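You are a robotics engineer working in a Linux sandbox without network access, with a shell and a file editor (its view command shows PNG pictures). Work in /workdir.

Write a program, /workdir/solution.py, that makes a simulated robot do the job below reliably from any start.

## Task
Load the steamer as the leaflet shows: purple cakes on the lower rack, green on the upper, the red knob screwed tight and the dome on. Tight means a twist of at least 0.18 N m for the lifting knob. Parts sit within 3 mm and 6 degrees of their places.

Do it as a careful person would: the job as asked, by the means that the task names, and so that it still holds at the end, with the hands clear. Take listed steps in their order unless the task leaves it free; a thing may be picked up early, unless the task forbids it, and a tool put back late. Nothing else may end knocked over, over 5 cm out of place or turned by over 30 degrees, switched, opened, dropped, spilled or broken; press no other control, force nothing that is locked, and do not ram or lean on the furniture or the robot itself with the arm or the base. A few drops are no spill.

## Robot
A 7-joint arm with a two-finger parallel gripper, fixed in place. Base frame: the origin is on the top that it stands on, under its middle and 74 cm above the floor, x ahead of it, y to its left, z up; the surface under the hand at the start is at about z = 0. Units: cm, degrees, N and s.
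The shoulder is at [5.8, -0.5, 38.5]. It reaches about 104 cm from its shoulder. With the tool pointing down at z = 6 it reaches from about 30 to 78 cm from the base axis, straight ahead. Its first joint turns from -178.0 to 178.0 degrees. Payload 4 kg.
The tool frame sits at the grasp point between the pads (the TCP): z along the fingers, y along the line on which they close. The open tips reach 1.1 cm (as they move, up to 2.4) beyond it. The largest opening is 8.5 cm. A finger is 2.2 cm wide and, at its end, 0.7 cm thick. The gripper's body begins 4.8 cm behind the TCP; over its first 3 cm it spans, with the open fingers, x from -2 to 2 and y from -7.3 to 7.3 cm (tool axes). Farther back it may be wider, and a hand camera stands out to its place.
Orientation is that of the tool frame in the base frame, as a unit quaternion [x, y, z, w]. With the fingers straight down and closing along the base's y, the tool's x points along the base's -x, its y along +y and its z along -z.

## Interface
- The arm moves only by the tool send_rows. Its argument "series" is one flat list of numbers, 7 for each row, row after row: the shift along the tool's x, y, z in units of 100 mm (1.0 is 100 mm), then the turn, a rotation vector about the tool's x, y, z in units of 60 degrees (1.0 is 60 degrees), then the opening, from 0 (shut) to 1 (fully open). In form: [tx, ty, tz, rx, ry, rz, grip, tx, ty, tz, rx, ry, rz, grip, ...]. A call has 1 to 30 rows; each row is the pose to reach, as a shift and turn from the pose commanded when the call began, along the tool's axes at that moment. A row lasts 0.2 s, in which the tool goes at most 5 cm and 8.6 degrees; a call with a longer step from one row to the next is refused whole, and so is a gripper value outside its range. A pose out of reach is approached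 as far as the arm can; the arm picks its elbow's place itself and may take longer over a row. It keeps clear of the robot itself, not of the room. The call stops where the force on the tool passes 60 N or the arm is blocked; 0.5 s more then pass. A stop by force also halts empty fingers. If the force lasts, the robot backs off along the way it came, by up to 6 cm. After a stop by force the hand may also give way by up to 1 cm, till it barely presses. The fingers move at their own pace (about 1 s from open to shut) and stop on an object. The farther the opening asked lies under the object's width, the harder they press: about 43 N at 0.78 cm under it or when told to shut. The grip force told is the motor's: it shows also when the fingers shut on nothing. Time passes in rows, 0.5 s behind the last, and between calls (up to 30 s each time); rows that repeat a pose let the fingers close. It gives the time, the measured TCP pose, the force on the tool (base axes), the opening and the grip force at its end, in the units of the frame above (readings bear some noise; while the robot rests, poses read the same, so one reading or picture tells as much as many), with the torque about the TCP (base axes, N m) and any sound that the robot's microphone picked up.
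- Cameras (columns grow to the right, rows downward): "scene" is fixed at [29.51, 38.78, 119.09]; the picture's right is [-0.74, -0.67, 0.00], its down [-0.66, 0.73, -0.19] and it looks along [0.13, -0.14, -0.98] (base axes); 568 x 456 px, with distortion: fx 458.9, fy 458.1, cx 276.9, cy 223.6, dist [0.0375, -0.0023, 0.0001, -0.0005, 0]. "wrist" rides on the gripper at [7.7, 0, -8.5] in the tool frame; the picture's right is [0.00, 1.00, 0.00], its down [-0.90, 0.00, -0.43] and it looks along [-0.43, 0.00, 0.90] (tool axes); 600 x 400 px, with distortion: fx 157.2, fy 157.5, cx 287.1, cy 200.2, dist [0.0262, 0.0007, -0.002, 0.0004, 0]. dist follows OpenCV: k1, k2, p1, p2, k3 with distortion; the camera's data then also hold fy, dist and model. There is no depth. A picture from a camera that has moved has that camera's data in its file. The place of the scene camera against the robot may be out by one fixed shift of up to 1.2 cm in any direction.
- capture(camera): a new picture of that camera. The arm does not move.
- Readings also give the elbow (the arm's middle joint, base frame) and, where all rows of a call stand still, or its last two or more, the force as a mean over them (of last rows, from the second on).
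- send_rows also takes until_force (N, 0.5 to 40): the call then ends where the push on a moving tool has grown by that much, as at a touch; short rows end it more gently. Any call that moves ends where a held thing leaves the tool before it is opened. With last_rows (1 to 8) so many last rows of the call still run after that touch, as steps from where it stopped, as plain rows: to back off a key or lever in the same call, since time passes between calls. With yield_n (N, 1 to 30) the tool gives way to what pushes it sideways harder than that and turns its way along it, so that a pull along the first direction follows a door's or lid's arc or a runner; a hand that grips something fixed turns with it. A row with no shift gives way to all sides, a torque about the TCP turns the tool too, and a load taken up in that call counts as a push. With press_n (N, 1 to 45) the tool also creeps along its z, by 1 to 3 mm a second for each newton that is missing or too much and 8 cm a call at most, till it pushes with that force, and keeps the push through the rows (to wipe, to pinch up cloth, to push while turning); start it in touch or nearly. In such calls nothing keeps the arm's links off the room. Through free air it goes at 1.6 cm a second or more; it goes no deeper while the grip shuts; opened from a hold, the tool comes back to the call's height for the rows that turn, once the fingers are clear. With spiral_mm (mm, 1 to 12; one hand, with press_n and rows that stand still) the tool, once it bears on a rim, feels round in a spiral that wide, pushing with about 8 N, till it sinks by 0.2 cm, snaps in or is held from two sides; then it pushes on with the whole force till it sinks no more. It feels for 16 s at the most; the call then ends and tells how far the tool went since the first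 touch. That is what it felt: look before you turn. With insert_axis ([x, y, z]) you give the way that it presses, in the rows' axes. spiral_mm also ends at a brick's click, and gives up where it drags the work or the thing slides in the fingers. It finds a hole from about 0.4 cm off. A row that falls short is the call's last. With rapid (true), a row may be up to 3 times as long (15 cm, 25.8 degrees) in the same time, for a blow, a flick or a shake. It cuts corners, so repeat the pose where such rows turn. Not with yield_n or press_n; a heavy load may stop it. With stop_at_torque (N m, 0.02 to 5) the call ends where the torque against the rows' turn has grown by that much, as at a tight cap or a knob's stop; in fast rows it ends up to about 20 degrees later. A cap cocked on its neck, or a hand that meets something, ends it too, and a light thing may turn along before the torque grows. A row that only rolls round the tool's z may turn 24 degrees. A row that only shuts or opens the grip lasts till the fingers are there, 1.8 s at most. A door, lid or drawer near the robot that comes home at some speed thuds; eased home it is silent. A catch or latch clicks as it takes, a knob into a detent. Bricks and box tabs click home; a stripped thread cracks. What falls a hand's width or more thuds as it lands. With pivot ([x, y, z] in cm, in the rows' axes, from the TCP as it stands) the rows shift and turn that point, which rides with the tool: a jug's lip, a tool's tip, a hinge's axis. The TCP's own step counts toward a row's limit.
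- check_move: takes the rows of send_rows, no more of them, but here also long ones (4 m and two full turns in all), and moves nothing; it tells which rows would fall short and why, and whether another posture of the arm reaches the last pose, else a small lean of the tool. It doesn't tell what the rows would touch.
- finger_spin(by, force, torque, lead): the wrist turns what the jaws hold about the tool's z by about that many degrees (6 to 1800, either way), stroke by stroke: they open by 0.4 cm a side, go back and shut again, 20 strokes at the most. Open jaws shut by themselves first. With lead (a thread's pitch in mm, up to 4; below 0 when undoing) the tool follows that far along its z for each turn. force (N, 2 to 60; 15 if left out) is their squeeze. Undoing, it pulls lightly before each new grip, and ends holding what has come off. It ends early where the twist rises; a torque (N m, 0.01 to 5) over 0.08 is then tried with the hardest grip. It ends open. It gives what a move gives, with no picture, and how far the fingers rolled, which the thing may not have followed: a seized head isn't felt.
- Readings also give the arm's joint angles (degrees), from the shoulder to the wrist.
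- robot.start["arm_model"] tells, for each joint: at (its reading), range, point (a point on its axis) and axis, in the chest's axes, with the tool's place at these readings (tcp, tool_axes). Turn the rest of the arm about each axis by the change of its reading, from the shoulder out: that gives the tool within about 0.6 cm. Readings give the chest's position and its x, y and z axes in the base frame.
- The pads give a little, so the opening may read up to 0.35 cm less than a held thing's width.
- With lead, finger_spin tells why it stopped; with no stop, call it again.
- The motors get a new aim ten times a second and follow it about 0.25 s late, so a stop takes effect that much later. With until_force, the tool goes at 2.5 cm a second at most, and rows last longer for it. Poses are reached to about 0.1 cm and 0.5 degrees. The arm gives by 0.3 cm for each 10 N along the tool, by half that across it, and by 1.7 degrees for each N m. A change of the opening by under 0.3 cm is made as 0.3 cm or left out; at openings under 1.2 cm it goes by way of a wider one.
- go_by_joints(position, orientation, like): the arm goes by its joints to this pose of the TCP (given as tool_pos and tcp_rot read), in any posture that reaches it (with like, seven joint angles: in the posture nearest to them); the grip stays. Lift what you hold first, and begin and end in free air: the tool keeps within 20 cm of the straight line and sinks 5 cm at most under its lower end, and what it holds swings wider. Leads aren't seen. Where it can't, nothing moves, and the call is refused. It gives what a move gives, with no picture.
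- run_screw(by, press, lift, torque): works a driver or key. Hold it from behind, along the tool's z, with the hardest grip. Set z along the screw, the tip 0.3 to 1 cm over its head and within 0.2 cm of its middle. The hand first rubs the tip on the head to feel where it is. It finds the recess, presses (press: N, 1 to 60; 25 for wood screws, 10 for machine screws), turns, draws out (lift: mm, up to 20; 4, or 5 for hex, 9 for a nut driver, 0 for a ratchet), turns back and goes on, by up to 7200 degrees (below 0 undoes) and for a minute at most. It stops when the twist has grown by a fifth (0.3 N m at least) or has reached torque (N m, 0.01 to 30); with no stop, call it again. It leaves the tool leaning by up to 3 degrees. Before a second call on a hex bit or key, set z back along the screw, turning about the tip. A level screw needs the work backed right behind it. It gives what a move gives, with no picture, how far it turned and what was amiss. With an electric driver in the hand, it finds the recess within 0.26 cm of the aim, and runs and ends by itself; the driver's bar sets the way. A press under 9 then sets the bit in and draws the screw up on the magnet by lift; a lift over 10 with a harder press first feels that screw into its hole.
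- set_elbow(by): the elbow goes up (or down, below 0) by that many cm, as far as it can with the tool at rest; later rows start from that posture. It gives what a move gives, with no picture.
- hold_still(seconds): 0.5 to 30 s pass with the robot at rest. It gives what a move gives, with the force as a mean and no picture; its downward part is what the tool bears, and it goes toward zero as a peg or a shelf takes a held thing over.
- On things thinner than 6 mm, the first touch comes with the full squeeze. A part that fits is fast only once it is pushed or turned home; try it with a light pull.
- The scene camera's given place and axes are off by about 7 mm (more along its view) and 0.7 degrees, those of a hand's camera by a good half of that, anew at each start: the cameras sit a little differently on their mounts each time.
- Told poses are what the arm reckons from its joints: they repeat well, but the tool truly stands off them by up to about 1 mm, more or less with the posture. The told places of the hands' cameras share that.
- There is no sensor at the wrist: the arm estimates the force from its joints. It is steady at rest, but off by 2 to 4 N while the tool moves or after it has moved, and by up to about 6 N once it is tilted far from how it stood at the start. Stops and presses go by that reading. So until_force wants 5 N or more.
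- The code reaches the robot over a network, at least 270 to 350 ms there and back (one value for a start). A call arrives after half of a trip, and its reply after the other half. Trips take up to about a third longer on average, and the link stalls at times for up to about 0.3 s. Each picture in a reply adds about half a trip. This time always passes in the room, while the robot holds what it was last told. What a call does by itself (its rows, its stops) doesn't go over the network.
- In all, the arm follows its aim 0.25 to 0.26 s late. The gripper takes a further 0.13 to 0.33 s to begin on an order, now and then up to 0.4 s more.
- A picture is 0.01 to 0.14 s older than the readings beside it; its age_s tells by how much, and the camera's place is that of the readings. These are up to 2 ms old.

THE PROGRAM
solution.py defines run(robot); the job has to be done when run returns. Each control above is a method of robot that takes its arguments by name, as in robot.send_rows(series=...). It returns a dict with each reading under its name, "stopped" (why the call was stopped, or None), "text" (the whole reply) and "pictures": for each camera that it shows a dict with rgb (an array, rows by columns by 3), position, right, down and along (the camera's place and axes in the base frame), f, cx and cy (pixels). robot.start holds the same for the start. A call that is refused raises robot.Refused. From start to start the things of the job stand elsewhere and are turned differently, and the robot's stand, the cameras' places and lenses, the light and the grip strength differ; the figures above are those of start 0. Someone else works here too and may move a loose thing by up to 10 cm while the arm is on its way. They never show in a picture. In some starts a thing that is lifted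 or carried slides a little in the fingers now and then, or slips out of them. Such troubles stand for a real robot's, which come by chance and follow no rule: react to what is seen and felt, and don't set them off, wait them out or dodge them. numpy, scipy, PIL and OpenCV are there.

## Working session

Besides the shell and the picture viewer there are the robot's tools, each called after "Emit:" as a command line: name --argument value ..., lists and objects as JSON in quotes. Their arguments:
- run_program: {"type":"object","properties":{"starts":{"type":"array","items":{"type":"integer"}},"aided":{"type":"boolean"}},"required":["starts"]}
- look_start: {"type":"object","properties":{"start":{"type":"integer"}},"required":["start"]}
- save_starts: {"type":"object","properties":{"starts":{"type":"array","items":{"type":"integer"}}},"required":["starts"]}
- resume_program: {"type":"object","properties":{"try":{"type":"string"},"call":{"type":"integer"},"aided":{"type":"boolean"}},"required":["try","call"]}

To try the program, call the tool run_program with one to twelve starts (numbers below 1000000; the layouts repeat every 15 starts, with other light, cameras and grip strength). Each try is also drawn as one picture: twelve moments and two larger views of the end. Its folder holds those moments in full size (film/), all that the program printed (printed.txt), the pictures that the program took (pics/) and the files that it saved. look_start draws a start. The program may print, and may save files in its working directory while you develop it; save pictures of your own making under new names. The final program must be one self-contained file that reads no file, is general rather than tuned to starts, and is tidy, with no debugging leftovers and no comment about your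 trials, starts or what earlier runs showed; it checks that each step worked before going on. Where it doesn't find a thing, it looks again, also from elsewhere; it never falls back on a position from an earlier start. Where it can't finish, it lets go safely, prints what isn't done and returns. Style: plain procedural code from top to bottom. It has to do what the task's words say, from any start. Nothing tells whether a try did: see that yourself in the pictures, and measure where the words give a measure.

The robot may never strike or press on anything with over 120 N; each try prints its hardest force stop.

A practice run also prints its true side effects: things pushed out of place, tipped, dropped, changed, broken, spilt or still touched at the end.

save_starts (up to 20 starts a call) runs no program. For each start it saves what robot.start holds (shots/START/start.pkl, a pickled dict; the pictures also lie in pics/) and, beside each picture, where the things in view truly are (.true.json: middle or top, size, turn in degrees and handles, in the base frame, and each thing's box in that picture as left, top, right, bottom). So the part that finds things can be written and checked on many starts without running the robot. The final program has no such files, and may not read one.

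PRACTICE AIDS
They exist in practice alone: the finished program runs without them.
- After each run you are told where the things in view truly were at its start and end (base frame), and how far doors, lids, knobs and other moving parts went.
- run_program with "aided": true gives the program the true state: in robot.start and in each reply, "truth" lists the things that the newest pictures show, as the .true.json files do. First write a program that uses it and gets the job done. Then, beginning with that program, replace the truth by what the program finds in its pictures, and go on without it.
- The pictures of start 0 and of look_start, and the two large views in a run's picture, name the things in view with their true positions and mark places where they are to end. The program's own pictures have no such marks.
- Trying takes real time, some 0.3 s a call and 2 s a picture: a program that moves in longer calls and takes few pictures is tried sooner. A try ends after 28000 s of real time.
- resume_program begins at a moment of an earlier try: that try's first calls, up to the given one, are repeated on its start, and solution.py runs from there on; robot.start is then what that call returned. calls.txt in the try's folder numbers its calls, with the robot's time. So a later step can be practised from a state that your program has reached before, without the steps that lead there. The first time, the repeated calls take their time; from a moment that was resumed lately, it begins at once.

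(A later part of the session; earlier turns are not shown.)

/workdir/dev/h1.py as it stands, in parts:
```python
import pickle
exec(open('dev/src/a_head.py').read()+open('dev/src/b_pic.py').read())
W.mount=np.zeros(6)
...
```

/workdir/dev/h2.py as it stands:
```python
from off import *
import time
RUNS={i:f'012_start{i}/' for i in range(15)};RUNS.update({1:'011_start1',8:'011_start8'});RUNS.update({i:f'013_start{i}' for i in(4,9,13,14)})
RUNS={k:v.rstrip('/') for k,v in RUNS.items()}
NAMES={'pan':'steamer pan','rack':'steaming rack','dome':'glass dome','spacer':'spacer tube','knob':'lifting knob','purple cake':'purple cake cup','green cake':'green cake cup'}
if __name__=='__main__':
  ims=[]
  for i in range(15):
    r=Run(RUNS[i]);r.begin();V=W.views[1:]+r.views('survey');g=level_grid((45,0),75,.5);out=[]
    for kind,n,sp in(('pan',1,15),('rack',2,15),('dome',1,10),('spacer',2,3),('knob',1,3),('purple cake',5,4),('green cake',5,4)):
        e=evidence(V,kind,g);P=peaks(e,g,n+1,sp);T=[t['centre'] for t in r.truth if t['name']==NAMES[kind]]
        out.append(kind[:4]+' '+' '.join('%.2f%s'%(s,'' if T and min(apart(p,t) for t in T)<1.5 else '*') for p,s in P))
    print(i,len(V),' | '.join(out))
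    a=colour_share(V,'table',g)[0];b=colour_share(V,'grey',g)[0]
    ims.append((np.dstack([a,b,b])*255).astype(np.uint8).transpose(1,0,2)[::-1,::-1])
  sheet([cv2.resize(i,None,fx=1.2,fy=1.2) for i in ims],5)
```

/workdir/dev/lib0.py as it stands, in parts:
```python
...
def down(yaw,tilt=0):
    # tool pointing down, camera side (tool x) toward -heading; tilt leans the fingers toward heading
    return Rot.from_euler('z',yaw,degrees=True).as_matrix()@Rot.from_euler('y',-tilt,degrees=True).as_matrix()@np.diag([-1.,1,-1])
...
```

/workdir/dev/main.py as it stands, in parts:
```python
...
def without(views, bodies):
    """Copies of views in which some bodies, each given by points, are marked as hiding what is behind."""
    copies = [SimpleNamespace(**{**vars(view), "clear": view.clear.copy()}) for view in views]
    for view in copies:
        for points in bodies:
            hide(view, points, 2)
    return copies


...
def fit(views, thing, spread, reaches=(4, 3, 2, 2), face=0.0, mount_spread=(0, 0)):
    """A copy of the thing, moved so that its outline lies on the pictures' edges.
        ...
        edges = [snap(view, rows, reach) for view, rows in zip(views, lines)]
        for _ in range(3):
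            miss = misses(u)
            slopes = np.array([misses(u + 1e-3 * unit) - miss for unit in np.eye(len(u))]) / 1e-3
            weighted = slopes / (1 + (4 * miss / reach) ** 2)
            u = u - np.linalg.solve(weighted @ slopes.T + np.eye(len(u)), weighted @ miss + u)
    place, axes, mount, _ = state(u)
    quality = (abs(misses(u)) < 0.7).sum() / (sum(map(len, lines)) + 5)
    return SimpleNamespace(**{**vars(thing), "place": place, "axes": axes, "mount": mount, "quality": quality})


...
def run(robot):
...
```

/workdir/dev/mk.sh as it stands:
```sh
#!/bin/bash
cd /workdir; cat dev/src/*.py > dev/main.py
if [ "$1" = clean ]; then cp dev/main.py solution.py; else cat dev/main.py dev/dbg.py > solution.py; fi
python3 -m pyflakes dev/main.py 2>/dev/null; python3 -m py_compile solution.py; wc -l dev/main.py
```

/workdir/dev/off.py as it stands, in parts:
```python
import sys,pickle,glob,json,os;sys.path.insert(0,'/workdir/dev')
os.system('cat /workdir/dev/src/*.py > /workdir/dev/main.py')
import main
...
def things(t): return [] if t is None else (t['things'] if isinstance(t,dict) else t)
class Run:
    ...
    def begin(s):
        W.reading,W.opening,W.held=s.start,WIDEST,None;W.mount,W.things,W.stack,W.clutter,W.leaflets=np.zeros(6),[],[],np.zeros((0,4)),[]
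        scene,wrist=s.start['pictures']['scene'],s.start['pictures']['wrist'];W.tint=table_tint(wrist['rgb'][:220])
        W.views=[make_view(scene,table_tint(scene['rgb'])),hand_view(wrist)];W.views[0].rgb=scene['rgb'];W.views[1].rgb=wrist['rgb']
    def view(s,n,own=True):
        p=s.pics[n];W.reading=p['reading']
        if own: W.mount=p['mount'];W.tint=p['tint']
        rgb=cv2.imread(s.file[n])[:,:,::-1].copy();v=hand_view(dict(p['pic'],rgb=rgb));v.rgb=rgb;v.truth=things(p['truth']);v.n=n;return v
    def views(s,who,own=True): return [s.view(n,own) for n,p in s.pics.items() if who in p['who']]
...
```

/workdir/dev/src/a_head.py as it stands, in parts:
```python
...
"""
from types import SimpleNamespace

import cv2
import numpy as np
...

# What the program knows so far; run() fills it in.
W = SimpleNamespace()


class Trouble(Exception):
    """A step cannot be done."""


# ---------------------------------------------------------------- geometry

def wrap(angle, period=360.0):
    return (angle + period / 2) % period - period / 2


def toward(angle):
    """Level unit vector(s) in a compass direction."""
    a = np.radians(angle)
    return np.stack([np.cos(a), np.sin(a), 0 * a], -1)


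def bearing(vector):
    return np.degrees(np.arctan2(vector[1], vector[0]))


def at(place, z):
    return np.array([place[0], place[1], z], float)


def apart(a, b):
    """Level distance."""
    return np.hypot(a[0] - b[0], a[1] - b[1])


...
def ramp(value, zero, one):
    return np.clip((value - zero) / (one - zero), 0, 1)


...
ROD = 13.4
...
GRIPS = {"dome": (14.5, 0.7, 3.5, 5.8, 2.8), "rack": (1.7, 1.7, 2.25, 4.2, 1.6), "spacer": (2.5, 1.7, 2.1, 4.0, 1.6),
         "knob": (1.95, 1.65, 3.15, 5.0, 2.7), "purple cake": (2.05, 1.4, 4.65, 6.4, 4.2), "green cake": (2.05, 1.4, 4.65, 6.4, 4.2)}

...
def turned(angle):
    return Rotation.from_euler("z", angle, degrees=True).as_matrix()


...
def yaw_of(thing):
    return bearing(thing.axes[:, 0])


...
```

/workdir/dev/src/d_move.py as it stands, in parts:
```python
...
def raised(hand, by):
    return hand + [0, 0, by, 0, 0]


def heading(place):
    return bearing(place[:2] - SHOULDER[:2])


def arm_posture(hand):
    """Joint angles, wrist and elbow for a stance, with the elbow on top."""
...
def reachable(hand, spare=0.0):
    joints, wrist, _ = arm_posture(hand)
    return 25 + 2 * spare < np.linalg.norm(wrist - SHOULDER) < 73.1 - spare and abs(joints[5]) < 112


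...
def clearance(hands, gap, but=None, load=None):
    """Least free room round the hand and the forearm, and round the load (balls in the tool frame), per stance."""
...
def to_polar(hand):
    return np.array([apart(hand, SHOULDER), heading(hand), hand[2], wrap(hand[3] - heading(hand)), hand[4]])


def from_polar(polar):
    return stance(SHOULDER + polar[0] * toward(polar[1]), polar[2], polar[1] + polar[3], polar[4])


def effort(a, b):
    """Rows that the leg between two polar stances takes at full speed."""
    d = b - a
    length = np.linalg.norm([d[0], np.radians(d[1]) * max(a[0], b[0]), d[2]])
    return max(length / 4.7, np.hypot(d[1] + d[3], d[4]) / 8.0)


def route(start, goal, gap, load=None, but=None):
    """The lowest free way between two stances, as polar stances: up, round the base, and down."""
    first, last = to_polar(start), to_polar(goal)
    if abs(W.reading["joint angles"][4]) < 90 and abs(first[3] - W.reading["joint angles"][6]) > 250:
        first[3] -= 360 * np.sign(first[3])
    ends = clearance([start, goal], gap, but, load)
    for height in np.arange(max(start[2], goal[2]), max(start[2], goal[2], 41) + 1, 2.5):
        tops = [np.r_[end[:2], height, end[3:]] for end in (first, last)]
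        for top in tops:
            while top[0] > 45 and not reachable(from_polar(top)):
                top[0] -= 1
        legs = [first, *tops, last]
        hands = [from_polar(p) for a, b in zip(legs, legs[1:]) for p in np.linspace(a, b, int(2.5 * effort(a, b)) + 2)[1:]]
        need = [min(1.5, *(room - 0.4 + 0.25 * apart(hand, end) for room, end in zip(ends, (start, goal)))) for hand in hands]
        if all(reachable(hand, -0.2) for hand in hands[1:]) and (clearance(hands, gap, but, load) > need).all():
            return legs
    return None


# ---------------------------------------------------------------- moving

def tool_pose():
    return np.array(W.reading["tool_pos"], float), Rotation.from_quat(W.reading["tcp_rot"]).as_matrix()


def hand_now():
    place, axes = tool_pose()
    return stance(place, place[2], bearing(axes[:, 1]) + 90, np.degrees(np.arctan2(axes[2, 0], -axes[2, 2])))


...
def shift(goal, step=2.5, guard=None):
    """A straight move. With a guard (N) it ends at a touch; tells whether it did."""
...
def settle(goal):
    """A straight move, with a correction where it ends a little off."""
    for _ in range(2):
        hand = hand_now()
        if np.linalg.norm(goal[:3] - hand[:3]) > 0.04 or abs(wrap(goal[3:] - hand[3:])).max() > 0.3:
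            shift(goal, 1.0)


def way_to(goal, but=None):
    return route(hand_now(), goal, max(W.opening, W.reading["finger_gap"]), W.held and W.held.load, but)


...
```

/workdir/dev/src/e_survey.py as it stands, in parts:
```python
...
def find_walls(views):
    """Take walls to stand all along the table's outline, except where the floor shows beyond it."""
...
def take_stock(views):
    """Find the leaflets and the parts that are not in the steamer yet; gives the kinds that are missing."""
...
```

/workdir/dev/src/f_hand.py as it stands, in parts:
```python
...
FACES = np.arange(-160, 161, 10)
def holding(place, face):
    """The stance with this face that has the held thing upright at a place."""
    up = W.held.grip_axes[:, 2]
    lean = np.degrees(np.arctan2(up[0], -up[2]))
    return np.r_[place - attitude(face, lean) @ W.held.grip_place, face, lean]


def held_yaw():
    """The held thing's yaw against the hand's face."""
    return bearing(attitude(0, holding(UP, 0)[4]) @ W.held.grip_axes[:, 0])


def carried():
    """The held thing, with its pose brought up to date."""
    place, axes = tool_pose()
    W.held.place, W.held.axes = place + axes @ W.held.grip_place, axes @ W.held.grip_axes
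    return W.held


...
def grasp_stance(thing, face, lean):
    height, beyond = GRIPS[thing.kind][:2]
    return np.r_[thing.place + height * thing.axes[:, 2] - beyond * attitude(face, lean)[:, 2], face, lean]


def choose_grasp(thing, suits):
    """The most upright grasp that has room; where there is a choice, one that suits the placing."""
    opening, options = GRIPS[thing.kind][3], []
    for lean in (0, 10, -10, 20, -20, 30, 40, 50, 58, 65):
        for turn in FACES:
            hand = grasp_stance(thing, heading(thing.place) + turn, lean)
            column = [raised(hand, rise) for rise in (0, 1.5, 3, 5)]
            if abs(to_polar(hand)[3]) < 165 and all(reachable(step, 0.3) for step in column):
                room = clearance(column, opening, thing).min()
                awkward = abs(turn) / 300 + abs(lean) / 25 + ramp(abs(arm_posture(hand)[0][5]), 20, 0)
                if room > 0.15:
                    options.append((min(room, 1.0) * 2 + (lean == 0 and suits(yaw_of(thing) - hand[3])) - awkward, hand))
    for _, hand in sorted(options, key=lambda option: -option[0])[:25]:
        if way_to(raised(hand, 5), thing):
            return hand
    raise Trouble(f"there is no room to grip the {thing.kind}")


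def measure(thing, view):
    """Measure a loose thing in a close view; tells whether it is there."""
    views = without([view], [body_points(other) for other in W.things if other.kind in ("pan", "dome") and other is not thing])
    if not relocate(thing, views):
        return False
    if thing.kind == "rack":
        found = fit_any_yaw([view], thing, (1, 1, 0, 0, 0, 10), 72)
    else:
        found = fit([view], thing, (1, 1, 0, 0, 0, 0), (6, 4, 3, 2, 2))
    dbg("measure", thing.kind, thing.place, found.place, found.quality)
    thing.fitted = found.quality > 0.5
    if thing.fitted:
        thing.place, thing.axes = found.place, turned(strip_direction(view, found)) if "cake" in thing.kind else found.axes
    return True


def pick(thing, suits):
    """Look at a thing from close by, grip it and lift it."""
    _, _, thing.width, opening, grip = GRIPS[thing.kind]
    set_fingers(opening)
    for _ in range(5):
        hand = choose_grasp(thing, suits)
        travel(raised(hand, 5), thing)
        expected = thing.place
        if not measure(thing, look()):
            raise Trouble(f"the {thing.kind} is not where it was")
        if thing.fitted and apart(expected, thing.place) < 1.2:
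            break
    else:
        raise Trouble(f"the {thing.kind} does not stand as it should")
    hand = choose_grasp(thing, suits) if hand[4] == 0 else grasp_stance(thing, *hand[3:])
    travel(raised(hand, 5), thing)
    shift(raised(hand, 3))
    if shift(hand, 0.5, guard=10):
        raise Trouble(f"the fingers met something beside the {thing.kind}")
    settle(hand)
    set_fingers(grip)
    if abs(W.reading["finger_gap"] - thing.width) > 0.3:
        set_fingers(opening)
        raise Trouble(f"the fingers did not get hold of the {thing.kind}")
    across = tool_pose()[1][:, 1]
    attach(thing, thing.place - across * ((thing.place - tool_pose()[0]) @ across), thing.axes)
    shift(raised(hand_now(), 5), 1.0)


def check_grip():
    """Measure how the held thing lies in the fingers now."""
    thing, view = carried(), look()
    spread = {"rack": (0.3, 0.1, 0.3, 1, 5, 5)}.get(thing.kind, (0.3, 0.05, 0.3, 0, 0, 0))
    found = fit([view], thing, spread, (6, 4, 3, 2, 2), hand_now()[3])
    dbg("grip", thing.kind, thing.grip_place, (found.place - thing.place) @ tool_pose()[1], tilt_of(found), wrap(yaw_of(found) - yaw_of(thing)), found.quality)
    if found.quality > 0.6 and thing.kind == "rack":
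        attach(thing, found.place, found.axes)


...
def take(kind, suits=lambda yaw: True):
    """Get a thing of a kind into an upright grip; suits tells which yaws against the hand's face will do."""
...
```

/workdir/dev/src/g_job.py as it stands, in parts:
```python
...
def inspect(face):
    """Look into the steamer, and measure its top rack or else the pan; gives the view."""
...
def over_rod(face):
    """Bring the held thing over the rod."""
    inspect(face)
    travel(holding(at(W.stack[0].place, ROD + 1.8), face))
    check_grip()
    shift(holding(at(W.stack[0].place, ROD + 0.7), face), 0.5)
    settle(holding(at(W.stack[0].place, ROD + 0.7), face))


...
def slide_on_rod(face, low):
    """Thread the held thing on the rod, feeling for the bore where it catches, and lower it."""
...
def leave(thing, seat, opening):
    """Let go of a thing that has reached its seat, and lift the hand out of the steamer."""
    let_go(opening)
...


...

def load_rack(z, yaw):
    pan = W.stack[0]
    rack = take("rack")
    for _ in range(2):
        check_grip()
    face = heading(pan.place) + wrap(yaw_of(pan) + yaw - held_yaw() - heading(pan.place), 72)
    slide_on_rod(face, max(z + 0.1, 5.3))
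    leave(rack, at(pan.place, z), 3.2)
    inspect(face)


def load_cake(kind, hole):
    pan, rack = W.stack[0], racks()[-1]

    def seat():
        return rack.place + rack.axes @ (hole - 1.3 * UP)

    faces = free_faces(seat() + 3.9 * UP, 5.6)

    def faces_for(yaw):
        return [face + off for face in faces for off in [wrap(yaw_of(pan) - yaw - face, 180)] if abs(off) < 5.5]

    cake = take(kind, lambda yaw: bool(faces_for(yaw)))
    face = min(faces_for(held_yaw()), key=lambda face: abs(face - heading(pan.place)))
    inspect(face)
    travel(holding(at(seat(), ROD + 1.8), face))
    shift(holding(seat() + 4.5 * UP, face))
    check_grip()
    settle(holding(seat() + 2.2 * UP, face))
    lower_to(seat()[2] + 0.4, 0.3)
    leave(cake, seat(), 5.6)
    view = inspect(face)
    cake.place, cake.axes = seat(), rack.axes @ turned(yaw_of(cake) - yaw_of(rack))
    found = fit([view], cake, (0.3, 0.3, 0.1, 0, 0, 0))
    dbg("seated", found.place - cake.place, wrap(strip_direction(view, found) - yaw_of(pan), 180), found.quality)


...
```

```bash
cd /workdir/dev; python3 - <<'E'
p='src/f_hand.py';s=open(p).read()
i=s.index('def choose_grasp');j=s.index('def measure(')
s=s[:i]+'''def choose_grasp(thing, suits):
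    """The most upright grasp that has room; where there is a choice, one that suits the placing."""
    opening, options = GRIPS[thing.kind][3], []
    for lean in (0, 10, -10, 20, -20, 30, 40, 45, 50, 55, 60, 65):
        for turn in FACES if lean < 40 else np.arange(-160, 161, 2.5):
            hand = grasp_stance(thing, heading(thing.place) + turn, lean)
            column = [raised(hand, rise) for rise in (0, 1.5, 3, 5)]
            if abs(to_polar(hand)[3]) < 165 and all(reachable(step) for step in column):
                room = clearance(column, opening, thing).min()
                awkward = (abs(turn) / 300 + abs(lean) / 50 + ramp(abs(arm_posture(hand)[0][5]), 20, 0)
                           + 0.3 * (not reachable(hand, 0.6)))
                if room > -0.2:
                    options.append((3 * min(room, 1.0) + (lean == 0 and suits(yaw_of(thing) - hand[3])) - awkward, hand))
        if max([merit for merit, _ in options], default=0) > 2:
            break
    for _, hand in sorted(options, key=lambda option: -option[0])[:25]:
        if way_to(raised(hand, 5), thing):
            return hand
    raise Trouble(f"there is no room to grip the {thing.kind}")


'''+s[j:]
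open(p,'w').write(s)
p='src/d_move.py';s=open(p).read()
s=s.replace("< 73.1 - spare","< 73.2 - spare").replace("reachable(hand, -0.2)","reachable(hand, -0.15)")
open(p,'w').write(s)
p='src/a_head.py';s=open(p).read()
s=s.replace("(2.05, 1.4, 4.65, 6.4, 4.2)","(2.05, 1.4, 4.65, 6.0, 4.2)")
open(p,'w').write(s)
E
python3 h4.py; ./mk.sh
```

```text
0 [] [51.66  6.77  0.  ] -134.7 [] 1 127 p40/50 g90/40 g0/30 g-32/60 3.4 2.1
1 [] [ 41.43 -36.38   0.  ] 179.9 [] 1 273 r0/10 p100/10 p0/20 g0/30 g-7/40 s-100/10 2.9 0.7
2 [] [48.89  3.51  0.  ] -134.8 [] 1 128 p0/-20 g40/10 green cake NONE [74.93 31.64] g-138/40 3.0 4.4
3 [] [55.59 18.13  0.  ] -135.9 [] 1 63 r0/10 p-5/40 g-100/10 g0/10 g-59/-10 g-5/40 g0/45 2.6 0.8
4 [] [ 41.59 -10.46   0.  ] -135.4 [] 2 237 p0/-20 p101/40 g0/10 k-100/10 4.4 1.5
5 [] [55.08  3.02  0.  ] -135.7 [] 1 109 p0/-20 p0/20 g0/10 g-10/55 3.0 0.9
6 [] [ 31.48 -37.26   0.  ] 179.9 [180.0] 2 247 p100/10 p0/10 green cake NONE [ 69.9  -49.93] 4.0 1.4
7 [] [48.72 -3.5   0.  ] -133.8 [-135.0] 2 158 p-108/40 p110/10 g0/10 g-30/20 4.1 1.5
8 [] [ 37.06 -17.8    0.  ] -90.8 [-90.0] 2 229 r0/-20 p0/-20 4.5 1.9
9 [] [54.85  3.75  0.  ] -134.7 [] 1 99 g-39/-10 g0/30 g0/10 s0/-20 3.4 0.9
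10 [] [ 41.73 -36.86   0.  ] 179.1 [] 1 234 r0/10 p0/20 g-69/-10 g0/20 g0/30 s0/10 3.2 0.8
11 [] [48.54 -3.38  0.  ] -135.0 [] 2 169 p0/-20 p0/10 g-40/60 5.0 1.3
12 [] [48.71 -3.96  0.  ] -135.1 [] 1 173 p0/10 p0/-20 g-142/40 green cake NONE [87.03 11.56] 3.0 2.3
13 [] [52.18  0.47  0.  ] -135.0 [] 1 193 p0/-20 g0/-20 g0/20 g0/30 3.8 0.9
14 [] [51.77  0.02  0.  ] -134.8 [] 1 159 p-49/-10 p0/10 g-101/20 g0/10 3.9 0.9
1148 dev/main.py
```

Emit:
run_program --starts '[0]' --aided true

```text
start 0: the program crashed; ended at 314 s after 168 calls; force stops 0; side effects: none; picture: runs/014_start0/film.png
truly, at the start (base frame, cm): spacer tube middle [44.9, 20.1, 1.6], turned 22.0 degrees; steaming rack middle [60.5, 30.6, 1.2], turned -132.0 degrees; purple cake cup middle [35.0, 24.5, 1.9], turned 173.0 degrees; purple cake cup middle [30.2, 9.6, 1.9], turned -36.0 degrees; purple cake cup middle [82.8, 41.2, 1.9], turned 161.0 degrees; purple cake cup middle [33.2, 0.7, 1.9], turned 55.0 degrees; purple cake cup middle [24.3, -24.3, 1.9], turned 102.0 degrees; spacer tube middle [64.9, 0.6, 1.6], turned 74.0 degrees; steaming rack middle [74.5, 18.3, 1.2], turned -135.0 degrees; green cake cup middle [38.4, 37.6, 1.9], turned 73.0 degrees; green cake cup middle [97.1, 18.4, 1.9], turned 28.0 degrees; green cake cup middle [20.6, 4.3, 1.9], turned -157.0 degrees; green cake cup middle [28.6, -11.7, 1.9], turned -52.0 degrees; green cake cup middle [86.7, 27.6, 1.9], turned 59.0 degrees; glass dome middle [44.5, -20.6, 7.6], turned -130.0 degrees; lifting knob middle [39.5, 17.8, 1.2], turned -143.0 degrees
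truly, at the end (base frame, cm): spacer tube middle [44.9, 20.1, 1.6], turned 22.0 degrees; steaming rack middle [60.5, 30.6, 1.2], turned -132.0 degrees; purple cake cup middle [35.0, 24.5, 1.9], turned 173.0 degrees; purple cake cup middle [49.3, 2.5, 5.3], turned -135.0 degrees; purple cake cup middle [82.8, 41.2, 1.9], turned 161.0 degrees; purple cake cup middle [52.0, 12.8, 5.3], turned 46.0 degrees; steaming rack middle [52.4, 7.2, 5.9], turned -141.0 degrees; green cake cup middle [38.4, 37.6, 1.9], turned 73.0 degrees; green cake cup middle [97.1, 18.4, 1.9], turned 28.0 degrees; green cake cup middle [20.6, 4.3, 1.9], turned -157.0 degrees; green cake cup middle [28.6, -11.7, 1.9], turned -52.0 degrees; green cake cup middle [86.7, 27.6, 1.9], turned 59.0 degrees; glass dome middle [44.5, -20.6, 7.6], turned -130.0 degrees; lifting knob middle [39.5, 17.8, 1.2], turned -143.0 degrees; steamer pan middle [52.3, 7.1, 6.7], turned -135.0 degrees; leaflet middle [78.3, -6.1, 13.3], turned -135.0 degrees
Traceback (most recent call last):
  File "solution.py", line 1182, in run
    try: _run(spy)
         ~~~~^^^^^
  File "solution.py", line 1146, in run
    load_cake(kind, hole)
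    ~~~~~~~~~^^^^^^^^^^^^
  File "solution.py", line 1082, in load_cake
    cake = take(kind, lambda yaw: bool(faces_for(yaw)))
  File "solution.py", line 959, in take
    if not loose(kind):
           ~~~~~^^^^^^
  File "solution.py", line 807, in loose
    return [thing for thing in W.things if thing.kind == kind and thing not in W.stack]
                                                                  ^^^^^^^^^^^^^^^^^^^^
ValueError: The truth value of an array with more than one element is ambiguous. Use a.any() or a.all()
```

```bash
cd /workdir; wc -l dev/src/*; grep -v -e '^[0-9]* .*sweep' -e capture runs/014_start0/trace.txt | cut -c1-190 | sed -e 's/\[[-0-9 ]*\] F/F/' | tr -s ' '
```

```text
  136 dev/src/a_head.py
   97 dev/src/b_pic.py
  171 dev/src/c_find.py
  245 dev/src/d_move.py
  160 dev/src/e_survey.py
  160 dev/src/f_hand.py
  158 dev/src/g_job.py
   21 dev/src/z_run.py
 1148 total
1 shift 1 t1 [ 54.18 4.33 31.01 180. 0. ] F [-0.2, -0.1, 0.4] 8.53 0.0 
calibrate 7 [60.39 30.72 0. ] [-0.3 -0.15 -0.05 0.25 0.4 -0.69] 0.9615700780928894
pan 4 [52.28 7.27 0. ] 45.68721829745319 0.7995095033721643
67 load_spacer>take>pick>set_fingers 1 t131 [ 54.84 4.49 18.56 138.89 -0.11] F [0.8, -1.1, -0.4] 4.0 0.1 
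measure spacer [62.22 -4.51 0. ] [61.5 -4.26 0. ] 0.4838709677419355
measure spacer [59.42 -6.54 0. ] [59.28 -6.93 0. ] 0.8048780487804879
measure spacer [59.93 -7.16 0. ] [59.31 -6.96 0. ] 0.9166666666666666
78 load_spacer>take>pick>shift 1 t154 [59.35 -6.96 7.17 -7.45 0.11] F [0.4, -1.0, 0.6] 4.0 0.0 
79 load_spacer>take>pick>shift 6 {'until_force': 10} t156 [59.27 -6.97 4.25 -7.57 0.11] F [0.4, -1.5, -0.2] 4.0 0.2 
80 load_spacer>take>pick>settle>shift 1 t157 [59.24 -6.95 4.22 -7.57 0.11] F [0.2, -1.3, -0.3] 4.0 0.1 
81 load_spacer>take>pick>settle>shift 1 t158 [59.4 -6.97 4.15 -7.57 0.11] F [2.1, -0.2, -0.6] 4.0 0.1 
82 load_spacer>take>pick>set_fingers 1 t160 [59.4 -6.97 4.14 -7.45 -0.32] F [0.2, -0.8, 0.3] 2.2 24.4 
83 load_spacer>take>pick>shift 6 t162 [59.34 -7.04 9.16 -7.45 -0.37] F [-0.5, -0.4, -0.9] 2.2 25.1 
 TRUTH held spacer tube [-0.13 0.15 2.62] tilt 1 yaw 87
inspect pan [52.29 7.29 0. ] [0.01 0.02 0. ] 0.0 -0.4526685173890712 0.838495575221239
 TRUTH held spacer tube [-0.15 0.12 2.58] tilt 1 yaw 87
grip spacer [-0.07 -0. 4.14] [-0.11 -0.01 0.13] 0.3943821256185927 0.0 0.775
89 load_spacer>slide_on_rod>over_rod>shift 3 t171 [52.41 7.32 18.29 9.06 -0.23] F [0.3, 0.4, -0.3] 2.2 24.8 
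90 load_spacer>slide_on_rod>over_rod>settle>shift 1 t172 [52.34 7.23 18.15 8.83 -0.56] F [1.2, -0.8, -0.2] 2.2 25.1 
91 load_spacer>slide_on_rod>over_rod>settle>shift 1 t173 [52.41 7.35 18.35 8.83 -0.56] F [0.4, 0.0, -0.8] 2.2 24.9 
92 load_spacer>slide_on_rod>lower_to>shift 16 {'until_force': 6} t177 [52.41 7.28 16.54 8.83 -0.14] F [0.7, -0.6, 0.6] 2.2 24.7 ['stopped in row 12: the force
93 load_spacer>slide_on_rod 2 {'press_n': 6, 'spiral_mm': 2} t186 [52.45 7.19 8.56 8.94 -0.53] F [0.2, -0.4, -0.7] 2.2 24.6 ['the tool went since the first t
94 load_spacer>leave>let_go>set_fingers 1 t188 [52.45 7.19 8.56 8.94 -0.53] F [0.0, -0.4, -0.6] 3.19 0.2 
95 load_spacer>leave>shift 7 t190 [52.36 7.2 17.56 8.95 -0.49] F [0.8, 0.0, -0.7] 3.19 0.1 
inspect pan [52.3 7.26 0. ] [ 0.02 -0.01 0. ] 8.537736462515939e-07 -0.5686338143439684 0.8565488565488566
seated [-0.02 -0.04 0.22] 0.37777777777777777
98 load_rack>take>pick>set_fingers 1 t194 [44.92 6.17 17.57 8.83 0.25] F [0.9, -0.1, -0.1] 4.21 0.1 
measure rack [74.46 18.38 0. ] [74.39 18.34 0. ] 0.9436392914653784
102 load_rack>take>pick>shift 1 t200 [74.37 18.32 6.52 15.17 0.21] F [0.7, -0.4, 0.0] 4.21 0.1 
103 load_rack>take>pick>shift 7 {'until_force': 10} t202 [74.28 18.38 3.3 15.17 0.03] F [0.9, -0.3, -0.6] 4.21 0.1 
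104 load_rack>take>pick>settle>shift 1 t204 [74.44 18.38 3.44 14.7 0.33] F [0.4, -0.6, 0.2] 4.21 0.0 
105 load_rack>take>pick>settle>shift 1 t204 [74.35 18.27 3.31 15.29 -0.47] F [0.7, -0.4, 0.1] 4.21 0.1 
106 load_rack>take>pick>set_fingers 1 t207 [74.37 18.28 3.34 15.29 -0.45] F [0.4, -0.5, 1.3] 2.32 33.0 
107 load_rack>take>pick>shift 6 t209 [74.4 18.31 8.46 15.29 -0.45] F [-0.4, 0.2, -1.2] 2.32 33.5 
 TRUTH held steaming rack [0.09 0.13 2.26] tilt 0 yaw -150
grip rack [0.06 0. 3.34] [-0.02 0. 0.09] 0.14645517139406486 -0.3434094861987944 0.8675595238095238
 TRUTH held steaming rack [0.09 0.13 2.26] tilt 0 yaw -150
grip rack [0.04 0. 3.43] [-0.01 -0. 0. ] 0.14218901899846828 -0.005608933271190608 0.8626865671641791
 TRUTH held steaming rack [0.14 0.05 2.29] tilt 0 yaw -150
inspect pan [52.25 7.33 0. ] [-0.03 0.06 0. ] 0.0 0.06585955145979483 0.9742268041237113
 TRUTH held steaming rack [0.06 0.1 2.16] tilt 0 yaw -150
grip rack [0.03 0. 3.43] [ 0.03 0.01 -0.12] 0.38001595453222653 0.11635815820480389 0.820627802690583
115 load_rack>slide_on_rod>over_rod>shift 3 t221 [52.17 7.25 17.36 15.63 -0.36] F [1.2, -1.0, -1.4] 2.32 32.9 
116 load_rack>slide_on_rod>over_rod>settle>shift 1 t222 [52.36 7.23 17.46 15.63 -0.36] F [-0.4, 0.0, -1.0] 2.32 33.0 
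117 load_rack>slide_on_rod>over_rod>settle>shift 1 t223 [52.17 7.26 17.42 15.06 -0.47] F [0.6, -0.9, -2.2] 2.32 33.4 
118 load_rack>slide_on_rod>lower_to>shift 15 {'until_force': 6} t226 [52.15 7.24 15.77 14.95 -0.67] F [1.4, -0.2, 0.7] 2.23 25.9 ['stopped in row 11: the force
119 load_rack>slide_on_rod 2 {'press_n': 6, 'spiral_mm': 2} t235 [52.22 7.16 8.54 15.06 -0.54] F [1.1, 0.6, 0.2] 2.23 25.7 ['the tool went since the first tou
120 load_rack>leave>let_go>set_fingers 1 t236 [52.22 7.16 8.54 15.06 -0.54] F [1.0, 0.7, -0.1] 3.19 0.1 
121 load_rack>leave>shift 7 t238 [52.2 7.2 17.63 15.06 -0.42] F [0.5, 0.1, -0.2] 3.19 0.0 
inspect rack [52.31 7.32 4.7 ] [ 0.03 0.05 -0. ] 0.673378894693973 -6.868740946912851 0.6387782204515272
124 load_cake>take>pick>set_fingers 1 t242 [45.07 5.27 17.61 15.51 -0.03] F [0.6, -0.1, -0.6] 6.0 0.1 
measure purple cake [33.42 0.82 0. ] [33.22 0.78 0. ] 0.826530612244898
129 load_cake>take>pick>shift 1 t249 [ 33.15 0.79 6.41 -18.42 0.23] F [0.7, 0.9, 0.5] 6.0 0.0 
130 load_cake>take>pick>shift 6 {'until_force': 10} t251 [ 33.27 0.7 3.46 -18.3 0.23] F [0.2, 0.0, -0.9] 6.0 0.0 
131 load_cake>take>pick>settle>shift 1 t252 [ 33.2 0.79 3.43 -18.3 -0.15] F [0.9, -0.7, 0.2] 6.0 0.1 
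132 load_cake>take>pick>set_fingers 1 t254 [ 33.22 0.8 3.45 -18.3 -0.43] F [1.3, -0.8, 0.2] 4.64 17.0 
133 load_cake>take>pick>shift 5 t256 [ 33.18 0.77 8.45 -18.3 -0.15] F [0.5, -0.6, -1.0] 4.64 16.8 
 TRUTH held purple cake cup [0.01 0.13 1.57] tilt 1 yaw 74
inspect rack [52.38 7.33 4.67] [ 0.07 0.01 -0.03] 1.004024172398374 -6.877362180031355 0.6418539325842697
138 load_cake>shift 3 t264 [ 52. 12.98 11.42 -28.6 -0.67] F [1.0, -1.3, -0.3] 4.64 17.5 
 TRUTH held purple cake cup [0.06 0.08 1.52] tilt 0 yaw 74
grip purple cake [0.04 0. 3.45] [ 0.05 -0.01 0.03] 0.5418495533182689 0.0 0.8207547169811321
140 load_cake>settle>shift 3 t266 [ 52.12 12.96 9.07 -28.13 -0.89] F [0.5, -0.2, -1.1] 4.64 16.8 
141 load_cake>settle>shift 1 t267 [ 52.09 12.98 9.05 -28.13 -0.14] F [1.2, 0.0, -0.4] 4.64 16.0 
142 load_cake>lower_to>shift 6 {'until_force': 6} t269 [ 52.02 12.95 7.25 -28.13 -0.14] F [1.6, -0.3, 0.5] 4.64 16.4 
143 load_cake>leave>let_go>set_fingers 1 t270 [ 52.02 12.95 7.27 -28.13 -0.14] F [1.5, -0.1, 0.8] 5.6 0.0 
144 load_cake>leave>shift 7 t272 [ 52.08 12.94 17.6 -28.13 -0.06] F [0.2, -0.2, -0.5] 5.6 0.1 
inspect rack [52.38 7.34 4.65] [ 0.01 0.01 -0.01] 0.9395788281400301 -6.30236994990463 0.7709580838323353
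seated [-0.07 0.11 -0. ] 3.030256413971955 0.9310344827586207
147 load_cake>take>pick>set_fingers 1 t276 [ 45.61 10.9 17.59 -28.6 -0.03] F [1.2, -0.4, -0.2] 6.0 0.2 
measure purple cake [30.36 9.7 0. ] [30.14 9.62 0. ] 0.8041237113402062
151 load_cake>take>pick>shift 1 t282 [30.24 9.62 6.47 21.9 0.16] F [0.4, 0.0, 0.2] 6.0 0.1 
152 load_cake>take>pick>shift 7 {'until_force': 10} t284 [30.12 9.61 3.42 21.9 0.16] F [0.8, 0.1, -0.2] 6.0 0.1 
153 load_cake>take>pick>set_fingers 1 t286 [30.09 9.63 3.45 21.45 -0.09] F [0.4, -1.6, -0.7] 4.61 20.3 
154 load_cake>take>pick>shift 5 t288 [30.05 9.57 8.42 21.45 -0.34] F [1.3, -0.1, -1.3] 4.61 20.6 
 TRUTH held purple cake cup [ 0.15 -0.05 1.54] tilt 1 yaw -57
inspect rack [52.39 7.29 4.65] [ 0. -0.04 -0.01] 0.9324812227178833 -6.286781128843131 0.8262910798122066
160 load_cake>shift 3 t303 [ 49.32 2.64 11.32 -78.55 0. ] F [0.3, 0.3, 0.1] 4.61 20.7 
 TRUTH held purple cake cup [0.13 0.05 1.52] tilt 0 yaw -57
grip purple cake [0.05 0. 3.45] [-0.06 -0.01 -0.03] 0.45861150598175465 0.0 0.7941176470588235
162 load_cake>settle>shift 3 t305 [ 49.42 2.6 9.1 -78.55 0. ] F [0.9, -0.6, 0.6] 4.61 20.8 
163 load_cake>settle>shift 1 t306 [ 49.27 2.59 9.12 -78.55 -0.07] F [0.9, 0.1, -0.3] 4.61 21.1 
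164 load_cake>lower_to>shift 7 {'until_force': 6} t308 [ 49.27 2.63 7.32 -78.55 -0.43] F [0.5, -0.7, 0.2] 4.61 20.7 
165 load_cake>leave>let_go>set_fingers 1 t309 [ 49.27 2.62 7.33 -78.55 -0.43] F [0.3, -0.8, 0.6] 5.6 0.1 
166 load_cake>leave>shift 7 t312 [ 49.26 2.6 17.61 -78.39 -0.41] F [0.6, 0.2, -0.2] 5.6 0.0 
inspect rack [52.4 7.25 4.65] [ 0.01 -0.04 0. ] 0.9129541161486271 -6.242440087789504 0.7992957746478874
seated [ 0.02 -0.02 0.03] -0.4121629209212756 0.9565217391304348
cpu 15.322011994999999
```

```bash
cd /workdir/dev; python3 - <<'E'
import re,glob
for p in glob.glob('src/*.py'):
    s=open(p).read()
    s=s.replace("from types import SimpleNamespace\n\n","").replace("SimpleNamespace(**{**vars(view), \"clear\": view.clear.copy()})","copy_of(view, clear=view.clear.copy())")
    s=s.replace('SimpleNamespace(**{**vars(thing), "place": place, "axes": axes, "mount": mount, "quality": quality})',"copy_of(thing, place=place, axes=axes, mount=mount, quality=quality)")
    s=s.replace('''# What the program knows so far; run() fills it in.
W = SimpleNamespace()


class Trouble(Exception):
    """A step cannot be done."""
''','''
class Trouble(Exception):
    """A step cannot be done."""


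class Record:
    """A bag of named values."""

    def __init__(self, **values):
        vars(self).update(values)


def copy_of(record, **changes):
    return Record(**{**vars(record), **changes})


# What the program knows so far; run() fills it in.
W = Record()
''').replace("SimpleNamespace(","Record(")
    s=re.sub(r'def settle\(goal\):\n(.+\n)+\n\n','',s)
    s=s.replace("    settle(hand)\n","").replace("    settle(holding(at(W.stack[0].place, ROD + 0.7), face))\n","").replace("settle(","shift(")
    open(p,'w').write(s)
p='src/g_job.py';s=open(p).read()
i=s.index('def load_rack');j=s.index('def load_cake')
s=s[:i]+'''def turn_rack(yaw):
    """Turn the rack, held on the rod, till it shows this yaw against the pan."""
    for _ in range(3):
        check_grip()
        off = wrap(yaw_of(W.stack[0]) + yaw - yaw_of(carried()), 72)
        if abs(off) < 0.7:
            return
        shift(hand_now() + [0, 0, 0, off, 0])


def load_rack(z, yaw):
    pan = W.stack[0]
    rack = take("rack")
    check_grip()
    face = heading(pan.place) + wrap(yaw_of(pan) + yaw - held_yaw() - heading(pan.place), 72)
    slide_on_rod(face, max(z + 0.1, 5.3))
    turn_rack(yaw)
    leave(rack, at(pan.place, z), 3.2)
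    inspect(face)


'''+s[j:]
open(p,'w').write(s)
p='src/f_hand.py';s=open(p).read()
s=s.replace('''    found = fit([view], thing, spread, (6, 4, 3, 2, 2), hand_now()[3])
''','''    tries = [fit([view], copy_of(thing, axes=turned(turn) @ thing.axes), spread, (6, 4, 3, 2, 2), hand_now()[3])
             for turn in ((0, -8, 8, -16, 16) if thing.kind == "rack" else (0,))]
    found = max(tries, key=lambda found: found.quality)
''')
open(p,'w').write(s)
E
cat > t5.py <<'E'
from h2 import *
for i,c in ((2,(75,31.6)),(6,(70,-50)),(12,(87,11.6))):
    r=Run(RUNS[i]);r.begin();V=r.views('survey');find_walls(W.views+V)
    m=take_stock(V);W.stack=[W.things[0]];W.opening=6
    t=min(W.things,key=lambda t:apart(t.place,c));print(i,hand_now(),clearance([hand_now()],8.5))
    for lean in (10,20,30):
      h=grasp_stance(t,heading(t.place),lean);print(lean,reachable(h),clearance([raised(h,z) for z in (0,5,10,15,20,25)],8.5,t),[reachable(raised(h,z)) for z in (0,5,10,15,20,25)],way_to(raised(h,5),t))
E
python3 t5.py
```

```text
2 [ 31.9  -44.99  31.22 -59.95  20.07] [7.21]
10 True [ 3.64  5.98 10.   14.56 19.31 24.14] [np.True_, np.True_, np.True_, np.True_, np.True_, np.True_] None
20 True [ 3.17  5.84  9.85 14.41 19.16 23.98] [np.True_, np.True_, np.True_, np.True_, np.True_, np.True_] None
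30 True [ 2.65  5.71  9.69 14.25 18.99 23.82] [np.True_, np.True_, np.True_, np.True_, np.True_, np.True_] None
6 [-22.95 -50.05  31.48 239.66  20.21] [4.72]
10 False [ 1.78  4.7   8.29 10.62 13.   15.31] [np.False_, np.False_, np.False_, np.False_, np.False_, np.False_] None
20 True [ 1.57  4.53  8.43 10.78 13.07 15.38] [np.True_, np.True_, np.True_, np.True_, np.True_, np.True_] None
30 True [ 1.2   4.37  8.47 10.72 13.05 15.43] [np.True_, np.True_, np.True_, np.True_, np.True_, np.True_] None
12 [ 34.96 -50.15  31.36 -60.11  19.98] [7.23]
10 False [ 1.59  3.24  5.44  7.65  9.98 12.38] [np.False_, np.False_, np.False_, np.False_, np.False_, np.False_] None
20 True [ 1.13  3.14  5.45  7.77 10.13 12.44] [np.True_, np.True_, np.True_, np.True_, np.True_, np.False_] None
30 True [ 0.79  3.07  5.48  7.82 10.07 12.41] [np.True_, np.True_, np.True_, np.True_, np.True_, np.True_] None
```

```bash
cd /workdir/dev; python3 - <<'E'
p='src/d_move.py';s=open(p).read()
i=s.index('def route(');j=s.index('# ---------------------------------------------------------------- moving')
s=s[:i]+'''def route(start, goal, gap, load=None, but=None):
    """The lowest free way between two stances, as polar stances: up, round the base, and down.

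    Where the direct way round is not free, it goes by the middle of the arm's range.
    """
    first, last = to_polar(start), to_polar(goal)
    if abs(W.reading["joint angles"][4]) < 90 and abs(first[3] - W.reading["joint angles"][6]) > 250:
        first[3] -= 360 * np.sign(first[3])
    ends = clearance([start, goal], gap, but, load)
    for height in np.arange(max(start[2], goal[2]), max(start[2], goal[2], 38) + 1, 2.5):
        tops = [np.r_[end[:2], height, end[3:]] for end in (first, last)]
        for top in tops:
            while abs(top[0] - 45) > 1 and not reachable(from_polar(top)):
                top[0] += np.sign(45 - top[0])
        for middle in ([], [np.r_[np.clip(top[0], 38, 50), top[1:]] for top in tops]):
            legs = [first, tops[0], *middle, tops[1], last]
            hands = [from_polar(p) for a, b in zip(legs, legs[1:]) for p in np.linspace(a, b, int(2.5 * effort(a, b)) + 2)[1:]]
            need = [min(1.5, *(room - 0.4 + 0.25 * apart(hand, end) for room, end in zip(ends, (start, goal)))) for hand in hands]
            if all(reachable(hand, -0.15) for hand in hands[1:]) and (clearance(hands, gap, but, load) > need).all():
                return legs
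    return None


'''+s[j:]
open(p,'w').write(s)
E
python3 h4.py 2 6 12; ./mk.sh
cat > tr.sh <<'E'
#!/bin/bash
# tr.sh run [pattern]: compact trace
f=$(ls -d /workdir/runs/$1* | head -1)/trace.txt
grep -E "${2:-.}" $f | sed -E -e 's/\[[-0-9 ]*\] F/F/' -e 's/([0-9]\.[0-9]{2})[0-9]+/\1/g' | tr -s ' ' | cut -c1-${3:-170}
E
chmod +x tr.sh
```

```text
2 [] [48.89  3.51  0.  ] -134.8 [] 1 128 p0/-20 g0/10 g0/10 g-138/40 2.8 1.6
6 [] [ 31.48 -37.26   0.  ] 179.9 [180.0] 2 247 p100/10 p0/10 g0/20 4.1 0.9
12 [] [48.71 -3.96  0.  ] -135.1 [] 1 173 p0/10 p0/-20 g-142/40 g0/20 2.8 1.6
1164 dev/main.py
```

Emit:
run_program --starts '[0]' --aided true

```text
start 0: the program ran to its end; ended at 1080 s after 474 calls; force stops 0; side effects: none; picture: runs/015_start0/film.png
truly, at the start (base frame, cm): spacer tube middle [44.9, 20.1, 1.6], turned 22.0 degrees; steaming rack middle [60.5, 30.6, 1.2], turned -132.0 degrees; purple cake cup middle [35.0, 24.5, 1.9], turned 173.0 degrees; purple cake cup middle [30.2, 9.6, 1.9], turned -36.0 degrees; purple cake cup middle [82.8, 41.2, 1.9], turned 161.0 degrees; purple cake cup middle [33.2, 0.7, 1.9], turned 55.0 degrees; purple cake cup middle [24.3, -24.3, 1.9], turned 102.0 degrees; spacer tube middle [64.9, 0.6, 1.6], turned 74.0 degrees; steaming rack middle [74.5, 18.3, 1.2], turned -135.0 degrees; green cake cup middle [38.4, 37.6, 1.9], turned 73.0 degrees; green cake cup middle [97.1, 18.4, 1.9], turned 28.0 degrees; green cake cup middle [20.6, 4.3, 1.9], turned -157.0 degrees; green cake cup middle [28.6, -11.7, 1.9], turned -52.0 degrees; green cake cup middle [86.7, 27.6, 1.9], turned 59.0 degrees; glass dome middle [44.5, -20.6, 7.6], turned -130.0 degrees; lifting knob middle [39.5, 17.8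, 1.2], turned -143.0 degrees
truly, at the end (base frame, cm): steaming rack middle [52.4, 7.2, 11.2], turned -172.0 degrees; purple cake cup middle [51.4, 12.7, 5.3], turned 45.0 degrees; steaming rack middle [52.4, 7.2, 5.8], turned -135.0 degrees; green cake cup middle [57.8, 6.3, 10.7], turned 45.0 degrees; green cake cup middle [53.1, 1.6, 10.7], turned 44.0 degrees; green cake cup middle [47.2, 4.7, 10.7], turned -136.0 degrees; green cake cup middle [54.9, 12.1, 10.7], turned 45.0 degrees; green cake cup middle [48.4, 11.1, 10.7], turned 44.0 degrees; glass dome middle [52.2, 7.1, 11.0], turned -94.0 degrees; lifting knob middle [52.3, 7.1, 13.6], turned 108.0 degrees; steamer pan middle [52.3, 7.1, 6.7], turned -135.0 degrees; leaflet middle [78.3, -6.1, 13.3], turned -135.0 degrees
```

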